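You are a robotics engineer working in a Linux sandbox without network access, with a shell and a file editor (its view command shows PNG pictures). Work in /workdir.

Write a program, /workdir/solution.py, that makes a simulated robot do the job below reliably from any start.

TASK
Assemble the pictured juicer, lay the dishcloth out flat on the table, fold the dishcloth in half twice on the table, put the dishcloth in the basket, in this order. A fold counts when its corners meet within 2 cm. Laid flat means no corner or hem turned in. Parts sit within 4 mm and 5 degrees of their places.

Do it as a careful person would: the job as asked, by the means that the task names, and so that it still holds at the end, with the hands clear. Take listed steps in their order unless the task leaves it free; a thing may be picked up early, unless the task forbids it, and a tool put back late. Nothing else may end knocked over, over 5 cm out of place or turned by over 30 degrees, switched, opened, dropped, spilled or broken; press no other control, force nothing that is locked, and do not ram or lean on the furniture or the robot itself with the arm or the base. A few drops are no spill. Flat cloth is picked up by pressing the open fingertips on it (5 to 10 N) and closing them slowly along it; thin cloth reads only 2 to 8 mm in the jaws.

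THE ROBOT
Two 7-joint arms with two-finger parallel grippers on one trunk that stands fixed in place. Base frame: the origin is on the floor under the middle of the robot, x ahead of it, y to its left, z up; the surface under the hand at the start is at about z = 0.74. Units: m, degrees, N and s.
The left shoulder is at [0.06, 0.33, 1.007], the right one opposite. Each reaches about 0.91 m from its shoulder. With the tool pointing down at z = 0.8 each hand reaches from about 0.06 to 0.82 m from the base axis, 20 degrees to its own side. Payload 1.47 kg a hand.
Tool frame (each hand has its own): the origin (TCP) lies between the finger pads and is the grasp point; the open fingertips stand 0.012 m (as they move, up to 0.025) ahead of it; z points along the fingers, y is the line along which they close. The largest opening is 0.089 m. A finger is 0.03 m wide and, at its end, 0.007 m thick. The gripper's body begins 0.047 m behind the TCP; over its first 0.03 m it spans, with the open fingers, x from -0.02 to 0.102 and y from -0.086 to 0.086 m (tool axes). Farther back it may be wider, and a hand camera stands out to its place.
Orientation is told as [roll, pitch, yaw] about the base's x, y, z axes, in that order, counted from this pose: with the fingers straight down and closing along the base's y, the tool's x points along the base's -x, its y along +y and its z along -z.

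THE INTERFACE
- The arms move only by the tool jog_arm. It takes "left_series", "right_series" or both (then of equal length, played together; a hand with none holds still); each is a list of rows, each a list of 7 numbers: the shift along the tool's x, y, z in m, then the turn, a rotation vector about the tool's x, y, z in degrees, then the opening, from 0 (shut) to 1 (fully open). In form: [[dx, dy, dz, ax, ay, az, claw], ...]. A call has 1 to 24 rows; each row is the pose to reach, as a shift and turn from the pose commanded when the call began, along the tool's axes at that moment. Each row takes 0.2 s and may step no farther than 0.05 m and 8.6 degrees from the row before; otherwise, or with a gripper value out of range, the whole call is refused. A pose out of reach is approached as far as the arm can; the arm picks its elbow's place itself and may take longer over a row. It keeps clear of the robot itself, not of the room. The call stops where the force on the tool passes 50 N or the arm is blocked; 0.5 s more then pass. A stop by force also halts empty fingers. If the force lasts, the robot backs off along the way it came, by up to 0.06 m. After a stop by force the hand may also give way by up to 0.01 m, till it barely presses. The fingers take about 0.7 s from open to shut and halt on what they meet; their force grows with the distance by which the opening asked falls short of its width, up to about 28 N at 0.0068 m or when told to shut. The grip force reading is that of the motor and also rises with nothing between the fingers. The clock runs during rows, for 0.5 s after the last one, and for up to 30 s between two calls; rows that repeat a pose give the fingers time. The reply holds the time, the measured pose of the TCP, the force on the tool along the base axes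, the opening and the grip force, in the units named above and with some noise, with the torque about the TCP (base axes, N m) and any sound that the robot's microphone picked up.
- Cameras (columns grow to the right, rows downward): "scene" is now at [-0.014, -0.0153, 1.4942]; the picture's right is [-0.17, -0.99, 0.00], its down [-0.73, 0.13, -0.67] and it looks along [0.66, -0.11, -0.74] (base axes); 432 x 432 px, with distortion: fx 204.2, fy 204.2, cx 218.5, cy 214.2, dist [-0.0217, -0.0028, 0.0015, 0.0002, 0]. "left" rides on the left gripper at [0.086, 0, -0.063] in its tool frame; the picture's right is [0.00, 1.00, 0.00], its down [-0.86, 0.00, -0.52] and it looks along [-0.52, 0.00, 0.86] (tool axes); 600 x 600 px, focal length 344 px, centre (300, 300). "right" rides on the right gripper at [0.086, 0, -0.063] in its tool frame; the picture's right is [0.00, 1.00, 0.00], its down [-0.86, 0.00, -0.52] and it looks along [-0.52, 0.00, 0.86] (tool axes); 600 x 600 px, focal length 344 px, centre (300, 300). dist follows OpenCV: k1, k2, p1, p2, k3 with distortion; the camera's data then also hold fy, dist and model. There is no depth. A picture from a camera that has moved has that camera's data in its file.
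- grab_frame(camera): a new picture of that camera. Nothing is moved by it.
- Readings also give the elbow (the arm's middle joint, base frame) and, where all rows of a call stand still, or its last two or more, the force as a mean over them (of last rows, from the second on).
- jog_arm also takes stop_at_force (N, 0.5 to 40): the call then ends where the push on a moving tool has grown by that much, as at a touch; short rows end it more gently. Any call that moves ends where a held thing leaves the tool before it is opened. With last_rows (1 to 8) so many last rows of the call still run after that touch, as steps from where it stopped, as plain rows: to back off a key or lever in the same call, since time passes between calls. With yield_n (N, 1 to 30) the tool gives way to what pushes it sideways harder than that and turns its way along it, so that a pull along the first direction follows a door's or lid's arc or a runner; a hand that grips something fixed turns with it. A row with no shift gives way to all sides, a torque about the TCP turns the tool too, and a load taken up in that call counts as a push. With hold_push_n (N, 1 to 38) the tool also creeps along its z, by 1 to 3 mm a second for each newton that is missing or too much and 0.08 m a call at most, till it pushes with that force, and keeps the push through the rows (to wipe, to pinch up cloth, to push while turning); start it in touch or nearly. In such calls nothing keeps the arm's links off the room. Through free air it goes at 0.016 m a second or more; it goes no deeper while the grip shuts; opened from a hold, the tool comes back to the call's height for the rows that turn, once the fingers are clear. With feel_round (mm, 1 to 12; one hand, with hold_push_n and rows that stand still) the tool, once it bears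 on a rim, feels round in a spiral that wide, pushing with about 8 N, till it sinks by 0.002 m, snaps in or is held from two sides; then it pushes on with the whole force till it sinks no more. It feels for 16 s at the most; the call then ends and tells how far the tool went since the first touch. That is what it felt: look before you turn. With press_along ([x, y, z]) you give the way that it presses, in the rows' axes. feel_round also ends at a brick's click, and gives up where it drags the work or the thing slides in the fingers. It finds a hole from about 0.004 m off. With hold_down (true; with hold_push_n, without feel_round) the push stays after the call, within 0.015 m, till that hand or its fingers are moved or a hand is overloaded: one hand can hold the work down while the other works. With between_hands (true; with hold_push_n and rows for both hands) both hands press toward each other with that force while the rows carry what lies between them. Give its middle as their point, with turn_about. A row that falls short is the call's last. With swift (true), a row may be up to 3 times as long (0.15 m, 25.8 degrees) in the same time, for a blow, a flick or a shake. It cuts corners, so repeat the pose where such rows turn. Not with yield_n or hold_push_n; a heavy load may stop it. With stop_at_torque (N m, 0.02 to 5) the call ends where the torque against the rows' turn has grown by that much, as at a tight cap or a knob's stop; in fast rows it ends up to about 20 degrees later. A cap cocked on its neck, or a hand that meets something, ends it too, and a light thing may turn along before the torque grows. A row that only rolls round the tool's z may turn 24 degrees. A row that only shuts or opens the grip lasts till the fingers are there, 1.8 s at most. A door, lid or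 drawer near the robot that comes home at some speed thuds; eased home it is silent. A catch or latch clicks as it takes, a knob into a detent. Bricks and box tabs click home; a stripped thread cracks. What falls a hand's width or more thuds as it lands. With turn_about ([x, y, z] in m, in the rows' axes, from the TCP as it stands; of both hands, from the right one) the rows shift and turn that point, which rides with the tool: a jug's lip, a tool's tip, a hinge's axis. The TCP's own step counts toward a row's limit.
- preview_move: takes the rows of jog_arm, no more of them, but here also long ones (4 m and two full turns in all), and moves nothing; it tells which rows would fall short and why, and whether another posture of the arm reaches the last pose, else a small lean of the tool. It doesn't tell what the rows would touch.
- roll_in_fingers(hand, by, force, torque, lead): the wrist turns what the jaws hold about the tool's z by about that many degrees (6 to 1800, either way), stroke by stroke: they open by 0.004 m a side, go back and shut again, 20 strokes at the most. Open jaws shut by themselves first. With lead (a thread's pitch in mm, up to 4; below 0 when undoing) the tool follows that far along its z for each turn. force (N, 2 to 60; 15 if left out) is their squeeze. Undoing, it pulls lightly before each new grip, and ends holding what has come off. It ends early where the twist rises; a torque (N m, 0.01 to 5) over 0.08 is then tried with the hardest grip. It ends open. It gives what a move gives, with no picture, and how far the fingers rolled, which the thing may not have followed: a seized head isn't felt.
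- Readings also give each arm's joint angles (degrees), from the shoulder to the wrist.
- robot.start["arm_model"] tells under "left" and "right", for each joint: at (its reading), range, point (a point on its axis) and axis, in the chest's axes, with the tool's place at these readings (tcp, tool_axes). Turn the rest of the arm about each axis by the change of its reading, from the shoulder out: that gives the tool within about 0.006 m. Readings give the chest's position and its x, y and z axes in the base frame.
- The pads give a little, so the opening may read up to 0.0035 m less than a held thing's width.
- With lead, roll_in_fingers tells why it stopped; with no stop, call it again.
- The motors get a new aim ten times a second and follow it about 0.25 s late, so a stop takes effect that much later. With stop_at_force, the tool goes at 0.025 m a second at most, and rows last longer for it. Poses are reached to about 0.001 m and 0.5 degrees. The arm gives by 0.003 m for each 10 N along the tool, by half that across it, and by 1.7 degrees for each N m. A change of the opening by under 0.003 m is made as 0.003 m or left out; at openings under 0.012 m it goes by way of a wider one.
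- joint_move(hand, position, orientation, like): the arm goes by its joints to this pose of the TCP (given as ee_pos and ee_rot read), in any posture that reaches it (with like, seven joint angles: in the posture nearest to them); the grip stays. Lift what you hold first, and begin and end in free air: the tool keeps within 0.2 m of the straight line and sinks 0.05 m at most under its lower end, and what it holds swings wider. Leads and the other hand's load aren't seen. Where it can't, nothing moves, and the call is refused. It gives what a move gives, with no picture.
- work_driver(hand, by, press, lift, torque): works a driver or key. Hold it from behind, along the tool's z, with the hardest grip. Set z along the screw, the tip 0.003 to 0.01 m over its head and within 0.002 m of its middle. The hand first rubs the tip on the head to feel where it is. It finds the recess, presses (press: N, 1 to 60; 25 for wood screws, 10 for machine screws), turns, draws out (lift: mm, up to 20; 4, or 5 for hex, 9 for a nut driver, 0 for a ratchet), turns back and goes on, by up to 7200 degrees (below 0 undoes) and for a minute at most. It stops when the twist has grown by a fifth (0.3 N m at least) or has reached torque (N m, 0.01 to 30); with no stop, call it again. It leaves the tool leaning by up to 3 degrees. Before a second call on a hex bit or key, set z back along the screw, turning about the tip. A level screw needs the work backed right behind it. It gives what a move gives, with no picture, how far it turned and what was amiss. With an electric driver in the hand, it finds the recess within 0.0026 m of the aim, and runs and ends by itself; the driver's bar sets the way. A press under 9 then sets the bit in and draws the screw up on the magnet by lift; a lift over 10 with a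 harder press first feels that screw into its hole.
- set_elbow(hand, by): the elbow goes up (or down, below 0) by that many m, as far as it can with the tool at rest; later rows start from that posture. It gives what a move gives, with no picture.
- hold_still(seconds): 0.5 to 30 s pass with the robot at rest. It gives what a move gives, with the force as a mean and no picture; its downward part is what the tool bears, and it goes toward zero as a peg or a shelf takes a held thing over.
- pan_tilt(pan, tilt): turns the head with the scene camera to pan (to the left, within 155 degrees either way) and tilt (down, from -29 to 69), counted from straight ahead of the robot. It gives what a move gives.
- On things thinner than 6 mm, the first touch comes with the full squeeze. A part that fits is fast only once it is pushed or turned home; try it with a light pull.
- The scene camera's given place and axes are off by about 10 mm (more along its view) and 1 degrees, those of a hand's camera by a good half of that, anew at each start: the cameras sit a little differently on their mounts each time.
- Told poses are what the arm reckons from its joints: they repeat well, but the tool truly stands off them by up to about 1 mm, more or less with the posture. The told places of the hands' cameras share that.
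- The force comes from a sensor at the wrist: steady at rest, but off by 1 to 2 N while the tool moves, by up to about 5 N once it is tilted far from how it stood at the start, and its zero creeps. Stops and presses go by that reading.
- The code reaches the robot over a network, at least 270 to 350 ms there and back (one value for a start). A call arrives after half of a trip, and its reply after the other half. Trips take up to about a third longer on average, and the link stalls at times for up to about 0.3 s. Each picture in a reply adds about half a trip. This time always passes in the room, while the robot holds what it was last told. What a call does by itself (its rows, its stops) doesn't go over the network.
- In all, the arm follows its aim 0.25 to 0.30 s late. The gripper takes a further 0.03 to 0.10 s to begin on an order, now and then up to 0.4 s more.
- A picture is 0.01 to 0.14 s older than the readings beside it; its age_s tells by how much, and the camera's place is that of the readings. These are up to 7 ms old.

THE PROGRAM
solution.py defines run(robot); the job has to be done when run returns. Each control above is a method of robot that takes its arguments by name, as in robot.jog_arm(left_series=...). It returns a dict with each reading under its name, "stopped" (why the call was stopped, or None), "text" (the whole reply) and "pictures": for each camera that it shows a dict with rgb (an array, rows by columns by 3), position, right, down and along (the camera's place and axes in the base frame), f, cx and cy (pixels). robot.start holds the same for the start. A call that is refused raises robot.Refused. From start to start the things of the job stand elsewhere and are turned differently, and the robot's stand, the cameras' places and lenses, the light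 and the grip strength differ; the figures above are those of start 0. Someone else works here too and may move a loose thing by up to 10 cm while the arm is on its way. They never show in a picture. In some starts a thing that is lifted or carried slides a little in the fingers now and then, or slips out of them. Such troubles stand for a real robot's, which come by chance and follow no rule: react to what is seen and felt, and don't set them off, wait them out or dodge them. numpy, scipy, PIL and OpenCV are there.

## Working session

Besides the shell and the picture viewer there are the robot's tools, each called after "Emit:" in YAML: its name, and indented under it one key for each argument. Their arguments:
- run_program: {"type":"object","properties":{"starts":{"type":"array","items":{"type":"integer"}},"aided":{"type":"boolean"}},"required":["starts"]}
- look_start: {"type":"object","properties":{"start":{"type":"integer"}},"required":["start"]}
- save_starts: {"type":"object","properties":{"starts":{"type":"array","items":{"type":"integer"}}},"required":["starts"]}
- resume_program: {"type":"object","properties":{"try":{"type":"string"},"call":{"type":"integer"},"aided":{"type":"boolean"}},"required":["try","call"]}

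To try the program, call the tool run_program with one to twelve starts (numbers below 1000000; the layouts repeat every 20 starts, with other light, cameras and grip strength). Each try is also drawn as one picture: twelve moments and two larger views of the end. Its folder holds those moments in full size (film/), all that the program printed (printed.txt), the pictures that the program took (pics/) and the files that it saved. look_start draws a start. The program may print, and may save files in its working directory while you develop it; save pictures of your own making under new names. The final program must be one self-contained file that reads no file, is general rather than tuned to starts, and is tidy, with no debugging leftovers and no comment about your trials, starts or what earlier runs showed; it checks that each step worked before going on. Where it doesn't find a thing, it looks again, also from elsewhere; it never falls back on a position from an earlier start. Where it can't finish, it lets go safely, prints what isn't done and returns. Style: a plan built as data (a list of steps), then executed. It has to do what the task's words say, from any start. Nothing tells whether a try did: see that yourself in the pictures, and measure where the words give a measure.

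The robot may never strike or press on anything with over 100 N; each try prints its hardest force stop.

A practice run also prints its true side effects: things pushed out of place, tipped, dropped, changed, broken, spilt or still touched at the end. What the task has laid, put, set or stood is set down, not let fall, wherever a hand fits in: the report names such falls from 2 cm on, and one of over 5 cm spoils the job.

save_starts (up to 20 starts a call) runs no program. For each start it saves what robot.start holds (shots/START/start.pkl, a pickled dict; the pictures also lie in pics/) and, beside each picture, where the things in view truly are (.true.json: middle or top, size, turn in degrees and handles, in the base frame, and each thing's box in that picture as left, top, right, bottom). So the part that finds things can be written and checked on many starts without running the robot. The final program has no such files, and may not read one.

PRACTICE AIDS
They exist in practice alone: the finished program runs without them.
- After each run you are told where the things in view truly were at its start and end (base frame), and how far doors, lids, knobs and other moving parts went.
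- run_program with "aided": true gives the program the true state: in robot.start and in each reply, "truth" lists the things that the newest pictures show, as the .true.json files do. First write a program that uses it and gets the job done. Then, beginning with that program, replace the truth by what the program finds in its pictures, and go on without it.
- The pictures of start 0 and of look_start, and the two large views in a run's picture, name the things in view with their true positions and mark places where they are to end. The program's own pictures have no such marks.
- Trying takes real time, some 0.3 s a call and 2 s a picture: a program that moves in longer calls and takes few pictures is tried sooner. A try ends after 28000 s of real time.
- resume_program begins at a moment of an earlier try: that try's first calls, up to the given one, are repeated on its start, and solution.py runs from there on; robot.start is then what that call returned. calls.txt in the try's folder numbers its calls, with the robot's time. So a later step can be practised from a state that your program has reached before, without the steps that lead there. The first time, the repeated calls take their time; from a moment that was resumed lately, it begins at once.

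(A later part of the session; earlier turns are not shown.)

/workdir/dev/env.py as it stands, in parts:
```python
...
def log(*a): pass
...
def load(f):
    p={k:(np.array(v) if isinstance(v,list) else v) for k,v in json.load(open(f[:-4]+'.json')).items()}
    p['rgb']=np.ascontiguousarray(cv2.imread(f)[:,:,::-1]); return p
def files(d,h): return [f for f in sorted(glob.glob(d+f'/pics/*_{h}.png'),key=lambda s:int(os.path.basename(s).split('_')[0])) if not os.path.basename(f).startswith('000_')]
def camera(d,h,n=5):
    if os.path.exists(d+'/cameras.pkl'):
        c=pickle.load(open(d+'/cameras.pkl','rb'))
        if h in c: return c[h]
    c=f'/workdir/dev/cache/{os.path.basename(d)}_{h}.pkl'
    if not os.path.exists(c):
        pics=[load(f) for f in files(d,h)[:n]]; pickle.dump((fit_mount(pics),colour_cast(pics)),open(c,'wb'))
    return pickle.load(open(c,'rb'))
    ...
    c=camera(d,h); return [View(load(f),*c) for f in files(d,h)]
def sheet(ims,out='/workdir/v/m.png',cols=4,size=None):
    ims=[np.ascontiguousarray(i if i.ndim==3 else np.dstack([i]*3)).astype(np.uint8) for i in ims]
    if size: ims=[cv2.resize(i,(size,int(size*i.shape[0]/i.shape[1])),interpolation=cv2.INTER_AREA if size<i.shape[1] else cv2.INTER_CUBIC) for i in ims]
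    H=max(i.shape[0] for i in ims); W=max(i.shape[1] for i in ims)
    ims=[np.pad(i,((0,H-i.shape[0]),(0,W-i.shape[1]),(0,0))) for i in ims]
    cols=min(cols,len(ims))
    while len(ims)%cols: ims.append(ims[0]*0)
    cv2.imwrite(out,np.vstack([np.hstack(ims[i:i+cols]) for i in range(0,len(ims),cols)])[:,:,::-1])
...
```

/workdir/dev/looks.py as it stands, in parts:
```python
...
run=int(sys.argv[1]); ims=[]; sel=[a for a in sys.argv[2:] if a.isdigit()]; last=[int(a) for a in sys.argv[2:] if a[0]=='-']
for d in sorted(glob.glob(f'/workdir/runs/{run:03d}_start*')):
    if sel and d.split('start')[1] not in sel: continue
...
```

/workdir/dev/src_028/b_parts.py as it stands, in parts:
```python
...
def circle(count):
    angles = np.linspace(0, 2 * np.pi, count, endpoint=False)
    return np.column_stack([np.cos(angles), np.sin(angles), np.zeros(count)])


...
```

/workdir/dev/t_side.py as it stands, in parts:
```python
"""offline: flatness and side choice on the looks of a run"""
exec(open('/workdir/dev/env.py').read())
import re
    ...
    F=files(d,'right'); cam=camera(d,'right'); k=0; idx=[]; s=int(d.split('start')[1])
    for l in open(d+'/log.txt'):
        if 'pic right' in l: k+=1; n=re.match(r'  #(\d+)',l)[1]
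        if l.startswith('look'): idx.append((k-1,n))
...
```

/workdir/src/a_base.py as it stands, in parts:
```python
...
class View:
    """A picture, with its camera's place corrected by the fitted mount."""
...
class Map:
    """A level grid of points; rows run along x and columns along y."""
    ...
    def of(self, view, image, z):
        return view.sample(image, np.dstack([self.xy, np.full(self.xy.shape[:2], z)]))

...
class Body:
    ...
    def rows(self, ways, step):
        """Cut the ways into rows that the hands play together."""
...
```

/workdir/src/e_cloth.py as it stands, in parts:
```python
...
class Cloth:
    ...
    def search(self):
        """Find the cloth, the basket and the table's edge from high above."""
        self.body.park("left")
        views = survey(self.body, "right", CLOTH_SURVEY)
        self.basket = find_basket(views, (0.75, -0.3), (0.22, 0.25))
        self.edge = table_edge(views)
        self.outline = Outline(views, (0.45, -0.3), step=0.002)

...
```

Emit:
run_program:
  starts: [40,41,42,43,44,45,46,47,48,49]
  aided: true

```text
start 40: the program ran to its end; ended at 462 s after 183 calls; force stops 0; side effects: none; picture: runs/035_start40/film.png
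truly, at the start (base frame, m): juicer stand middle [0.383, -0.042, 0.754], turned -106.0 degrees; juice cup middle [0.483, 0.335, 0.781], turned 10.0 degrees; pip strainer middle [0.307, 0.33, 0.757], turned -90.0 degrees; pulp sieve middle [0.546, 0.028, 0.753], turned 111.0 degrees; lemon cone middle [0.37, 0.21, 0.771], turned -90.0 degrees; dust dome middle [0.487, 0.19, 0.778], turned -90.0 degrees; lime cone middle [0.31, 0.162, 0.761], turned -90.0 degrees; dome grip middle [0.275, 0.226, 0.755], turned -90.0 degrees; dishcloth middle [0.365, -0.425, 0.756], its own corners [[0.492, -0.39, 0.741], [0.434, -0.548, 0.741], [0.263, -0.408, 0.741], [0.329, -0.265, 0.741]], 42% lying open; table top [0.585, 0.165, 0.74], turned 90.0 degrees; linen tray top [0.771, -0.402, 0.745], turned -116.0 degrees; draining tray middle [0.395, 0.262, 0.746], turned -90.0 degrees; leaflet middle [0.715, 0.02, 0.873], turned -90.0 degrees
truly, at the end (base frame, m): juicer stand middle [0.383, -0.042, 0.754], turned -106.0 degrees; juice cup middle [0.483, 0.335, 0.781], turned 10.0 degrees; pip strainer middle [0.307, 0.33, 0.757], turned -90.0 degrees; pulp sieve middle [0.546, 0.028, 0.753], turned 111.0 degrees; lemon cone middle [0.37, 0.21, 0.771], turned -90.0 degrees; dust dome middle [0.487, 0.19, 0.778], turned -90.0 degrees; lime cone middle [0.31, 0.162, 0.761], turned -90.0 degrees; dome grip middle [0.275, 0.226, 0.755], turned -90.0 degrees; dishcloth middle [0.356, -0.364, 0.741], its own corners [[0.209, -0.166, 0.747], [0.225, -0.551, 0.759], [0.504, -0.563, 0.741], [0.503, -0.167, 0.741]], 98% lying open; table top [0.585, 0.165, 0.74], turned 90.0 degrees
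RuntimeError: rounds

start 41: the program ran to its end; ended at 368 s after 149 calls; force stops 0; side effects: none; picture: runs/035_start41/film.png
truly, at the start (base frame, m): juicer stand middle [0.458, 0.15, 0.754], turned 21.0 degrees; juice cup middle [0.63, 0.48, 0.781], turned 11.0 degrees; pip strainer middle [0.454, 0.47, 0.757], turned -89.0 degrees; pulp sieve middle [0.651, 0.135, 0.753], turned 15.0 degrees; lemon cone middle [0.52, 0.352, 0.771], turned -89.0 degrees; dust dome middle [0.637, 0.335, 0.778], turned -89.0 degrees; lime cone middle [0.461, 0.302, 0.761], turned -89.0 degrees; dome grip middle [0.425, 0.366, 0.755], turned -89.0 degrees; dishcloth middle [0.515, -0.263, 0.755], its own corners [[0.676, -0.249, 0.741], [0.618, -0.372, 0.741], [0.367, -0.291, 0.741], [0.464, -0.093, 0.741]], 44% lying open; table top [0.735, 0.315, 0.74], turned 90.0 degrees; linen tray top [0.839, -0.284, 0.745], turned -103.0 degrees; draining tray middle [0.544, 0.404, 0.746], turned -89.0 degrees
truly, at the end (base frame, m): juicer stand middle [0.458, 0.15, 0.754], turned 21.0 degrees; juice cup middle [0.63, 0.48, 0.781], turned 11.0 degrees; pip strainer middle [0.454, 0.47, 0.757], turned -89.0 degrees; pulp sieve middle [0.651, 0.135, 0.753], turned 15.0 degrees; lemon cone middle [0.52, 0.352, 0.771], turned -89.0 degrees; dust dome middle [0.637, 0.335, 0.778], turned -89.0 degrees; lime cone middle [0.461, 0.302, 0.761], turned -89.0 degrees; dome grip middle [0.425, 0.366, 0.755], turned -89.0 degrees; dishcloth middle [0.512, -0.299, 0.741], its own corners [[0.37, -0.098, 0.75], [0.363, -0.49, 0.749], [0.653, -0.5, 0.741], [0.659, -0.108, 0.747]], 100% lying open; table top [0.735, 0.315, 0.74], turned 90.0 degrees; linen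 tray top [0.839, -0.284, 0.745], turned -103.0 degrees; basket middle [0.839, -0.284, 0.76], turned -103.0 degrees
could not fold the dishcloth once: the left hand has not got hold of the dishcloth
['fold the dishcloth once', 'fold the dishcloth again', 'put the dishcloth in the basket', 'take the hands clear'] 3

start 42: the program ran to its end; ended at 477 s after 195 calls; force stops 0; side effects: none; picture: runs/035_start42/film.png
truly, at the start (base frame, m): juicer stand middle [0.43, 0.047, 0.754], turned -60.0 degrees; juice cup middle [0.573, 0.429, 0.781], turned 12.0 degrees; pip strainer middle [0.398, 0.419, 0.757], turned -88.0 degrees; pulp sieve middle [0.64, 0.087, 0.753], turned 80.0 degrees; lemon cone middle [0.464, 0.301, 0.771], turned -88.0 degrees; dust dome middle [0.582, 0.284, 0.778], turned -88.0 degrees; lime cone middle [0.405, 0.251, 0.761], turned -88.0 degrees; dome grip middle [0.369, 0.314, 0.755], turned -88.0 degrees; dishcloth middle [0.467, -0.27, 0.755], its own corners [[0.623, -0.24, 0.741], [0.557, -0.403, 0.741], [0.338, -0.27, 0.741], [0.417, -0.104, 0.741]], 45% lying open; table top [0.685, 0.265, 0.74], turned 90.0 degrees; linen tray top [0.742, -0.302, 0.745], turned -81.0 degrees; draining tray middle [0.488, 0.353, 0.746], turned -88.0 degrees; basket middle [0.742, -0.302, 0.76], turned -81.0 degrees; leaflet middle [0.81, 0.099, 0.873], turned -91.0 degrees
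truly, at the end (base frame, m): juicer stand middle [0.43, 0.047, 0.754], turned -60.0 degrees; juice cup middle [0.573, 0.429, 0.781], turned 12.0 degrees; pip strainer middle [0.398, 0.419, 0.757], turned -88.0 degrees; pulp sieve middle [0.64, 0.087, 0.753], turned 80.0 degrees; lemon cone middle [0.464, 0.301, 0.771], turned -88.0 degrees; dust dome middle [0.582, 0.284, 0.778], turned -88.0 degrees; lime cone middle [0.405, 0.251, 0.761], turned -88.0 degrees; dome grip middle [0.369, 0.314, 0.755], turned -88.0 degrees; dishcloth middle [0.746, -0.328, 0.752], its own corners [[0.71, -0.427, 0.754], [0.702, -0.436, 0.752], [0.719, -0.433, 0.746], [0.698, -0.421, 0.751]], 24% lying open; table top [0.685, 0.265, 0.74], turned 90.0 degrees; linen tray top [0.742, -0.302, 0.745], turned -81.0 degrees
[] 3

start 43: the program ran to its end; ended at 189 s after 84 calls; force stops 0; side effects: red towel is still touched; picture: runs/035_start43/film.png
truly, at the start (base frame, m): juicer stand middle [0.431, 0.0, 0.754], turned -69.0 degrees; juice cup middle [0.583, 0.385, 0.781], turned 10.0 degrees; pip strainer middle [0.388, 0.391, 0.757], turned 116.0 degrees; pulp sieve middle [0.639, 0.078, 0.753], turned -153.0 degrees; lemon cone middle [0.47, 0.26, 0.771], turned -90.0 degrees; dust dome middle [0.587, 0.24, 0.778], turned -90.0 degrees; lime cone middle [0.41, 0.212, 0.761], turned -90.0 degrees; dome grip middle [0.375, 0.276, 0.755], turned -90.0 degrees; dishcloth middle [0.461, -0.316, 0.755], its own corners [[0.603, -0.265, 0.741], [0.547, -0.415, 0.741], [0.363, -0.303, 0.744], [0.382, -0.164, 0.741]], 42% lying open; table top [0.685, 0.215, 0.74], turned 90.0 degrees; linen tray top [0.8, -0.346, 0.745], turned -98.0 degrees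; draining tray middle [0.495, 0.312, 0.746], turned -90.0 degrees; leaflet middle [0.815, 0.07, 0.873], turned -90.0 degrees
truly, at the end (base frame, m): juicer stand middle [0.431, 0.0, 0.754], turned -69.0 degrees; juice cup middle [0.583, 0.385, 0.781], turned 10.0 degrees; pip strainer middle [0.388, 0.391, 0.757], turned 116.0 degrees; dome grip middle [0.375, 0.276, 0.755], turned -90.0 degrees; dishcloth middle [0.474, -0.45, 0.931], its own corners [[0.474, -0.434, 0.913], [0.57, -0.42, 0.745], [0.439, -0.454, 0.791], [0.433, -0.459, 1.14]], 19% lying open; linen tray top [0.8, -0.346, 0.745], turned -98.0 degrees
could not lay the dishcloth out flat: the dishcloth is not to be seen
['lay the dishcloth out flat', 'fold the dishcloth once', 'fold the dishcloth again', 'put the dishcloth in the basket', 'take the hands clear'] 1

start 44: the program ran to its end; ended at 455 s after 184 calls; force stops 0; side effects: none; picture: runs/035_start44/film.png
truly, at the start (base frame, m): juicer stand middle [0.409, 0.132, 0.754], turned -135.0 degrees; juice cup middle [0.533, 0.485, 0.781], turned 10.0 degrees; pip strainer middle [0.357, 0.48, 0.757], turned -90.0 degrees; pulp sieve middle [0.585, 0.166, 0.753], turned 167.0 degrees; lemon cone middle [0.42, 0.36, 0.771], turned -90.0 degrees; dust dome middle [0.537, 0.34, 0.778], turned -90.0 degrees; lime cone middle [0.36, 0.312, 0.761], turned -90.0 degrees; dome grip middle [0.325, 0.376, 0.755], turned -90.0 degrees; dishcloth middle [0.435, -0.23, 0.756], its own corners [[0.542, -0.156, 0.741], [0.561, -0.325, 0.741], [0.343, -0.262, 0.741], [0.327, -0.099, 0.741]], 42% lying open; table top [0.635, 0.315, 0.74], turned 90.0 degrees; linen tray top [0.765, -0.295, 0.745], turned -77.0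 degrees; draining tray middle [0.445, 0.412, 0.746], turned -90.0 degrees; leaflet middle [0.767, 0.165, 0.873], turned -88.0 degrees
truly, at the end (base frame, m): juicer stand middle [0.409, 0.132, 0.754], turned -135.0 degrees; juice cup middle [0.533, 0.485, 0.781], turned 10.0 degrees; pip strainer middle [0.357, 0.48, 0.757], turned -90.0 degrees; pulp sieve middle [0.585, 0.166, 0.753], turned 167.0 degrees; lemon cone middle [0.42, 0.36, 0.771], turned -90.0 degrees; dust dome middle [0.537, 0.34, 0.778], turned -90.0 degrees; lime cone middle [0.36, 0.312, 0.761], turned -90.0 degrees; dome grip middle [0.325, 0.376, 0.755], turned -90.0 degrees; dishcloth middle [0.325, -0.296, 0.742], its own corners [[0.254, -0.491, 0.741], [0.257, -0.103, 0.746], [0.26, -0.105, 0.755], [0.245, -0.475, 0.742]], 51% lying open; table top [0.635, 0.315, 0.74], turned 90.0 degrees; linen tray top [0.765, -0.295, 0.745], turned -77.0 degrees; draining tray middle [0.445, 0.412, 0.746], turned -90.0 degrees
could not fold the dishcloth once: the corners of the first fold do not meet
['fold the dishcloth once', 'fold the dishcloth again', 'put the dishcloth in the basket', 'take the hands clear'] 4

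start 45: the program ran to its end; ended at 355 s after 151 calls; force stops 0; side effects: none; picture: runs/035_start45/film.png
truly, at the start (base frame, m): juicer stand middle [0.329, 0.007, 0.754], turned 159.0 degrees; juice cup middle [0.483, 0.385, 0.781], turned 10.0 degrees; pip strainer middle [0.296, 0.394, 0.757], turned -15.0 degrees; pulp sieve middle [0.526, 0.059, 0.753], turned 56.0 degrees; lemon cone middle [0.37, 0.26, 0.771], turned -90.0 degrees; dust dome middle [0.487, 0.24, 0.778], turned -90.0 degrees; lime cone middle [0.31, 0.212, 0.761], turned -90.0 degrees; dome grip middle [0.275, 0.276, 0.755], turned -90.0 degrees; dishcloth middle [0.371, -0.365, 0.751], its own corners [[0.5, -0.371, 0.741], [0.404, -0.5, 0.741], [0.272, -0.328, 0.747], [0.355, -0.192, 0.741]], 45% lying open; table top [0.585, 0.215, 0.74], turned 90.0 degrees; linen tray top [0.793, -0.354, 0.745], turned -73.0 degrees; draining tray middle [0.395, 0.312, 0.746], turned -90.0 degrees; leaflet middle [0.714, 0.083, 0.873], turned -91.0 degrees
truly, at the end (base frame, m): juicer stand middle [0.329, 0.007, 0.754], turned 159.0 degrees; juice cup middle [0.483, 0.385, 0.781], turned 10.0 degrees; pip strainer middle [0.296, 0.394, 0.757], turned -15.0 degrees; pulp sieve middle [0.526, 0.059, 0.753], turned 56.0 degrees; lemon cone middle [0.37, 0.26, 0.771], turned -90.0 degrees; dust dome middle [0.487, 0.24, 0.778], turned -90.0 degrees; lime cone middle [0.31, 0.212, 0.761], turned -90.0 degrees; dome grip middle [0.275, 0.276, 0.755], turned -90.0 degrees; dishcloth middle [0.274, -0.428, 0.748], its own corners [[0.191, -0.397, 0.741], [0.213, -0.541, 0.747], [0.212, -0.543, 0.749], [0.263, -0.453, 0.75]], 30% lying open; table top [0.585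, 0.215, 0.74], turned 90.0 degrees; linen tray top [0.793, -0.354, 0.745], turned -73.0 degrees
could not fold the dishcloth again: the corners of the second fold do not meet
['fold the dishcloth again', 'put the dishcloth in the basket', 'take the hands clear'] 2

start 46: the program ran to its end; ended at 503 s after 205 calls; force stops 0; side effects: none; picture: runs/035_start46/film.png
truly, at the start (base frame, m): juicer stand middle [0.442, -0.045, 0.754], turned -112.0 degrees; juice cup middle [0.583, 0.335, 0.781], turned 10.0 degrees; pip strainer middle [0.407, 0.33, 0.757], turned -90.0 degrees; pulp sieve middle [0.615, -0.029, 0.753], turned -109.0 degrees; lemon cone middle [0.47, 0.21, 0.771], turned -90.0 degrees; dust dome middle [0.587, 0.19, 0.778], turned -90.0 degrees; lime cone middle [0.41, 0.162, 0.761], turned -90.0 degrees; dome grip middle [0.375, 0.226, 0.755], turned -90.0 degrees; dishcloth middle [0.471, -0.455, 0.75], its own corners [[0.592, -0.414, 0.741], [0.554, -0.567, 0.741], [0.348, -0.469, 0.741], [0.396, -0.295, 0.741]], 45% lying open; table top [0.685, 0.165, 0.74], turned 90.0 degrees; linen tray top [0.85, -0.393, 0.745], turned -72.0 degrees; draining tray middle [0.495, 0.262, 0.746], turned -90.0 degrees; basket middle [0.85, -0.393, 0.76], turned -72.0 degrees
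truly, at the end (base frame, m): juicer stand middle [0.442, -0.045, 0.754], turned -112.0 degrees; juice cup middle [0.583, 0.335, 0.781], turned 10.0 degrees; pip strainer middle [0.407, 0.33, 0.757], turned -90.0 degrees; pulp sieve middle [0.615, -0.029, 0.753], turned -109.0 degrees; lemon cone middle [0.47, 0.21, 0.771], turned -90.0 degrees; dust dome middle [0.587, 0.19, 0.778], turned -90.0 degrees; lime cone middle [0.41, 0.162, 0.761], turned -90.0 degrees; dome grip middle [0.375, 0.226, 0.755], turned -90.0 degrees; dishcloth middle [0.362, -0.364, 0.743], its own corners [[0.27, -0.183, 0.748], [0.316, -0.559, 0.745], [0.349, -0.56, 0.745], [0.312, -0.192, 0.755]], 46% lying open; table top [0.685, 0.165, 0.74], turned 90.0 degrees; linen tray top [0.85, -0.393, 0.745], turned -72.0 degrees
could not fold the dishcloth once: the corners of the first fold do not meet
['fold the dishcloth once', 'fold the dishcloth again', 'put the dishcloth in the basket', 'take the hands clear'] 5

start 47: the program ran to its end; ended at 365 s after 140 calls; force stops 0; side effects: none; picture: runs/035_start47/film.png
truly, at the start (base frame, m): juicer stand middle [0.309, -0.029, 0.754], turned -41.0 degrees; juice cup middle [0.483, 0.335, 0.781], turned 10.0 degrees; pip strainer middle [0.285, 0.326, 0.757], turned -76.0 degrees; pulp sieve middle [0.484, 0.0, 0.753], turned 141.0 degrees; lemon cone middle [0.37, 0.21, 0.771], turned -90.0 degrees; dust dome middle [0.487, 0.19, 0.778], turned -90.0 degrees; lime cone middle [0.31, 0.162, 0.761], turned -90.0 degrees; dome grip middle [0.275, 0.226, 0.755], turned -90.0 degrees; dishcloth middle [0.393, -0.446, 0.753], its own corners [[0.54, -0.395, 0.741], [0.481, -0.569, 0.741], [0.271,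 -0.444, 0.741], [0.318, -0.287, 0.741]], 44% lying open; table top [0.585, 0.165, 0.74], turned 90.0 degrees; linen tray top [0.698, -0.414, 0.745], turned -78.0 degrees; draining tray middle [0.395, 0.262, 0.746], turned -90.0 degrees; leaflet middle [0.705, 0.111, 0.873], turned -94.0 degrees
truly, at the end (base frame, m): juicer stand middle [0.309, -0.029, 0.754], turned -41.0 degrees; juice cup middle [0.483, 0.335, 0.781], turned 10.0 degrees; pip strainer middle [0.285, 0.326, 0.757], turned -76.0 degrees; pulp sieve middle [0.484, 0.0, 0.753], turned 141.0 degrees; lemon cone middle [0.37, 0.21, 0.771], turned -90.0 degrees; dust dome middle [0.487, 0.19, 0.778], turned -90.0 degrees; lime cone middle [0.31, 0.162, 0.761], turned -90.0 degrees; dome grip middle [0.275, 0.226, 0.755], turned -90.0 degrees; dishcloth middle [0.361, -0.35, 0.741], its own corners [[0.219, -0.148, 0.742], [0.212, -0.542, 0.749], [0.504, -0.549, 0.741], [0.505, -0.168, 0.757]], 100% lying open; table top [0.585, 0.165, 0.74], turned 90.0 degrees; linen tray top [0.698, -0.414, 0.745], turned -78.0 degrees; basket middle [0.698, -0.414, 0.76], turned -78.0 degrees; leaflet middle [0.705, 0.111, 0.873], turned -94.0 degrees
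could not fold the dishcloth once: the dishcloth has moved
['fold the dishcloth once', 'fold the dishcloth again', 'put the dishcloth in the basket', 'take the hands clear'] 3

start 48: the program ran to its end; ended at 379 s after 152 calls; force stops 0; side effects: red towel is still touched; picture: runs/035_start48/film.png
truly, at the start (base frame, m): juicer stand middle [0.386, 0.048, 0.754], turned -89.0 degrees; juice cup middle [0.471, 0.43, 0.781], turned 10.0 degrees; pip strainer middle [0.295, 0.425, 0.757], turned -90.0 degrees; pulp sieve middle [0.53, 0.093, 0.753], turned 83.0 degrees; lemon cone middle [0.357, 0.305, 0.771], turned -90.0 degrees; dust dome middle [0.474, 0.285, 0.778], turned -90.0 degrees; lime cone middle [0.297, 0.257, 0.761], turned -90.0 degrees; dome grip middle [0.262, 0.322, 0.755], turned -90.0 degrees; dishcloth middle [0.362, -0.259, 0.752], its own corners [[0.523, -0.241, 0.741], [0.454, -0.385, 0.741], [0.238, -0.25, 0.741], [0.302, -0.087, 0.741]], 47% lying open; table top [0.585, 0.265, 0.74], turned 90.0 degrees; linen tray top [0.656, -0.336, 0.745], turned -109.0 degrees; draining tray middle [0.383, 0.357, 0.746], turned -90.0 degrees; leaflet middle [0.718, 0.111, 0.873], turned -96.0 degrees; basket middle [0.656, -0.336, 0.76], turned -109.0 degrees
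truly, at the end (base frame, m): juicer stand middle [0.386, 0.048, 0.754], turned -89.0 degrees; juice cup middle [0.471, 0.43, 0.781], turned 10.0 degrees; pip strainer middle [0.295, 0.425, 0.757], turned -90.0 degrees; pulp sieve middle [0.53, 0.093, 0.753], turned 83.0 degrees; lemon cone middle [0.357, 0.305, 0.771], turned -90.0 degrees; dust dome middle [0.474, 0.285, 0.778], turned -90.0 degrees; lime cone middle [0.297, 0.257, 0.761], turned -90.0 degrees; dome grip middle [0.262, 0.322, 0.755], turned -90.0 degrees; dishcloth middle [0.259, -0.289, 0.742], its own corners [[0.162, -0.112, 0.721], [0.219, -0.488, 0.751], [0.275, -0.485, 0.746], [0.203, -0.106, 0.763]], 51% lying open; table top [0.585, 0.265, 0.74], turned 90.0 degrees; linen tray top [0.656, -0.336, 0.745], turned -109.0 degrees; draining tray middle [0.383, 0.357, 0.746], turned -90.0 degrees
could not fold the dishcloth once: the corners of the first fold do not meet
['fold the dishcloth once', 'fold the dishcloth again', 'put the dishcloth in the basket', 'take the hands clear'] 3

start 49: the program ran to its end; ended at 498 s after 196 calls; force stops 0; side effects: none; picture: runs/035_start49/film.png
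truly, at the start (base frame, m): juicer stand middle [0.294, 0.15, 0.754], turned 10.0 degrees; juice cup middle [0.473, 0.539, 0.781], turned 5.0 degrees; pip strainer middle [0.297, 0.548, 0.757], turned -95.0 degrees; pulp sieve middle [0.498, 0.203, 0.753], turned -2.0 degrees; lemon cone middle [0.35, 0.424, 0.771], turned -95.0 degrees; dust dome middle [0.465, 0.394, 0.778], turned -95.0 degrees; lime cone middle [0.286, 0.381, 0.761], turned -95.0 degrees; dome grip middle [0.257, 0.448, 0.755], turned -95.0 degrees; dishcloth middle [0.376, -0.181, 0.755], its own corners [[0.505, -0.172, 0.741], [0.451, -0.308, 0.741], [0.265, -0.155, 0.741], [0.333, -0.008, 0.741]], 42% lying open; table top [0.585, 0.365, 0.74], turned 90.0 degrees; linen tray top [0.695, -0.234, 0.745], turned -62.0 degrees; draining tray middle [0.379, 0.473, 0.746], turned -95.0 degrees; basket middle [0.695, -0.234, 0.76], turned -62.0 degrees; leaflet middle [0.713, 0.235, 0.873], turned -91.0 degrees
truly, at the end (base frame, m): juicer stand middle [0.294, 0.15, 0.754], turned 10.0 degrees; juice cup middle [0.473, 0.539, 0.781], turned 5.0 degrees; pulp sieve middle [0.498, 0.203, 0.753], turned -2.0 degrees; lemon cone middle [0.35, 0.424, 0.771], turned -95.0 degrees; dust dome middle [0.465, 0.394, 0.778], turned -95.0 degrees; lime cone middle [0.286, 0.381, 0.761], turned -95.0 degrees; dishcloth middle [0.358, -0.301, 0.742], its own corners [[0.217, -0.098, 0.743], [0.21, -0.494, 0.748], [0.502, -0.5, 0.741], [0.483, -0.131, 0.744]], 97% lying open; table top [0.585, 0.365, 0.74], turned 90.0 degrees; linen tray top [0.695, -0.234, 0.745], turned -62.0 degrees; basket middle [0.695, -0.234, 0.76], turned -62.0 degrees; leaflet middle [0.604, -0.88, 0.893], turned -90.0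 degrees; leaflet middle [0.713, 0.235, 0.873], turned -91.0 degrees
could not fold the dishcloth once: the dishcloth has moved
['fold the dishcloth once', 'fold the dishcloth again', 'put the dishcloth in the basket', 'take the hands clear'] 5
```

```bash
cd /workdir && cat > dev/sheet.py <<'EOF'
"""sheet.py RUN [starts]: one row of top-down looks per start"""
exec(open('/workdir/dev/env.py').read())
import re
run=int(sys.argv[1]); rows=[]; sel=[a for a in sys.argv[2:] if a.isdigit()]; S=int(next((a[1:] for a in sys.argv[2:] if a[0]=='s'),200)); skip=int(next((a[1:] for a in sys.argv[2:] if a[0]=='k'),0))
for d in sorted(glob.glob(f'/workdir/runs/{run:03d}_start*'),key=lambda d:int(d.split('start')[1])):
    if sel and d.split('start')[1] not in sel: continue
    F=files(d,'right'); cam=camera(d,'right'); k=0; idx=[]
    for l in open(d+'/log.txt'):
        if 'pic right' in l: k+=1; n=re.match(r'  #(\d+)',l)[1]
        if l.startswith('look'): idx.append([k-1,n,l,None])
        if l.startswith('side') and idx: idx[-1][3]=[float(x) for x in re.findall(r'-?\d+\.\d*',l)[1:5]]
    off=len(F)-k; ims=[]
    for i,n,l,side in idx[skip:]:
        V=View(load(F[i-1+off]),*cam)
        P=np.array([[float(x) for x in m] for m in re.findall(r'\((-?[\d.]+), (-?[\d.]+), ([\d.]+)\)',l)]); c=(P[:,:2].min(0)+P[:,:2].max(0))/2
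        g=Map(c,0.235,0.47/(S*2)); im=np.clip(g.of(V,V.rgb,0.742)[::-1,::-1]*1.25,0,255).astype(np.uint8).copy()
        Q=lambda p:tuple(int(round(v)) for v in (g.xy.shape[0]-1-(np.array(p[:2])-g.origin)/g.step)[::-1])
        if side:
            for p in (side[:2],side[2:]): cv2.circle(im,Q(p),8,(0,255,0),2)
        m=re.search(r"'CLOTH', (\[\[.*\]\])",l)
        if m:
            for j,p in enumerate(eval(m[1])): cv2.putText(im,str(j),tuple(np.add(Q(p),(-6,6)).tolist()),0,.7,(0,255,255),2)
        cv2.putText(im,'%s @%s'%(d.split('start')[1],n),(5,24),0,.8,(255,255,255),2); ims.append(cv2.resize(im,(S,S),interpolation=cv2.INTER_AREA))
    rows.append(ims)
W=min(9,max(map(len,rows))); rows=[r[i:i+W] for r in rows for i in range(0,len(r),W)]
cv2.imwrite('/workdir/v/m.png',np.vstack([np.hstack(r+[np.zeros((S,S,3),np.uint8)]*(W-len(r))) for r in rows])[:,:,::-1])
EOF
python3 dev/sheet.py 35 40 41 42 43 44 s220
```

```text
(no output)
```

View /workdir/v/m.png

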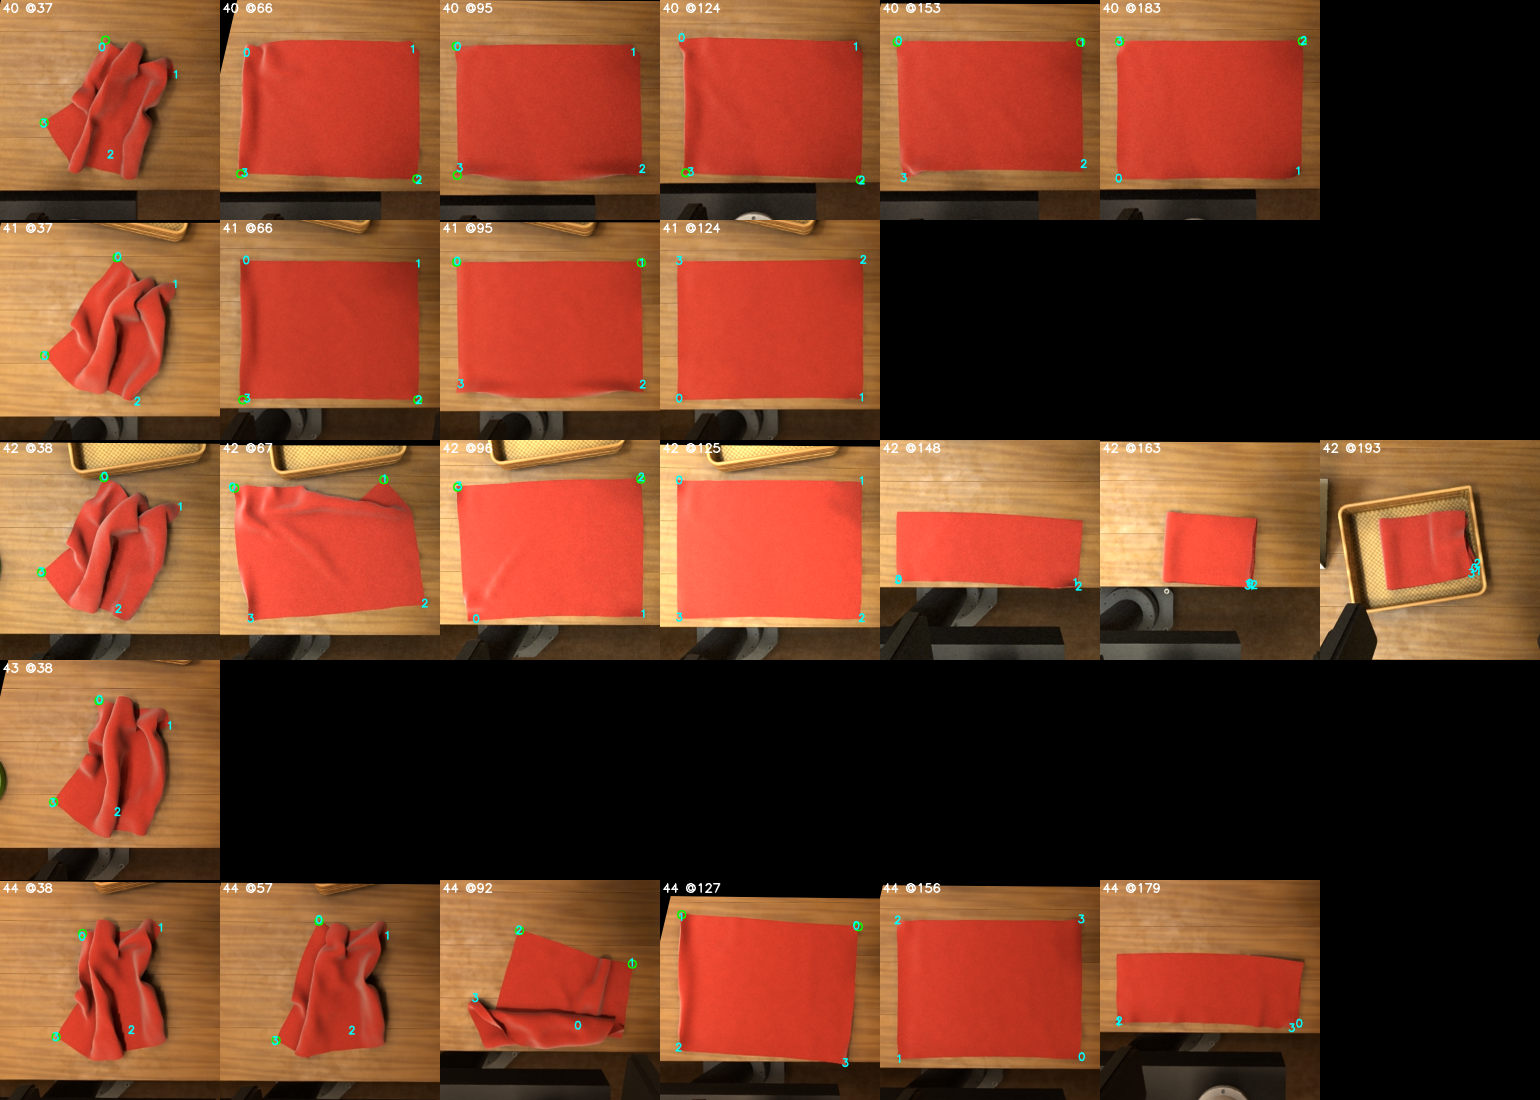

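```bash
cd /workdir && python3 dev/sheet.py 35 45 46 47 48 49 s220; for s in 40 41 42 43 44 45 46 47 48 49; do echo "$s: $(grep -E '^(SLIP|TROUBLE)|left the tool|REFUSED|OOR' runs/035_start$s/log.txt | sed -E 's/^  (#[0-9]+).*(left the tool|REFUSED|OOR).*/\1 \2/' | tr '\n' ';' | cut -c1-400)"; done
```

```text
40: #176 REFUSED;
41: TROUBLE the left hand has not got hold of the dishcloth;
42: 
43: SLIP the dishcloth has slipped from a hand;#57 OOR;#58 OOR;#59 OOR;TROUBLE the dishcloth is not to be seen;#82 OOR;#83 OOR;#84 OOR;
44: SLIP the right hand has not got hold of the dishcloth;#83 OOR;#147 OOR;TROUBLE the corners of the first fold do not meet;
45: #87 OOR;#112 OOR;TROUBLE the corners of the second fold do not meet;
46: #120 REFUSED;SLIP the left hand has not got hold of the dishcloth;TROUBLE the corners of the first fold do not meet;
47: #117 OOR;TROUBLE the dishcloth has moved;
48: TROUBLE the corners of the first fold do not meet;
49: TROUBLE the dishcloth has moved;
```

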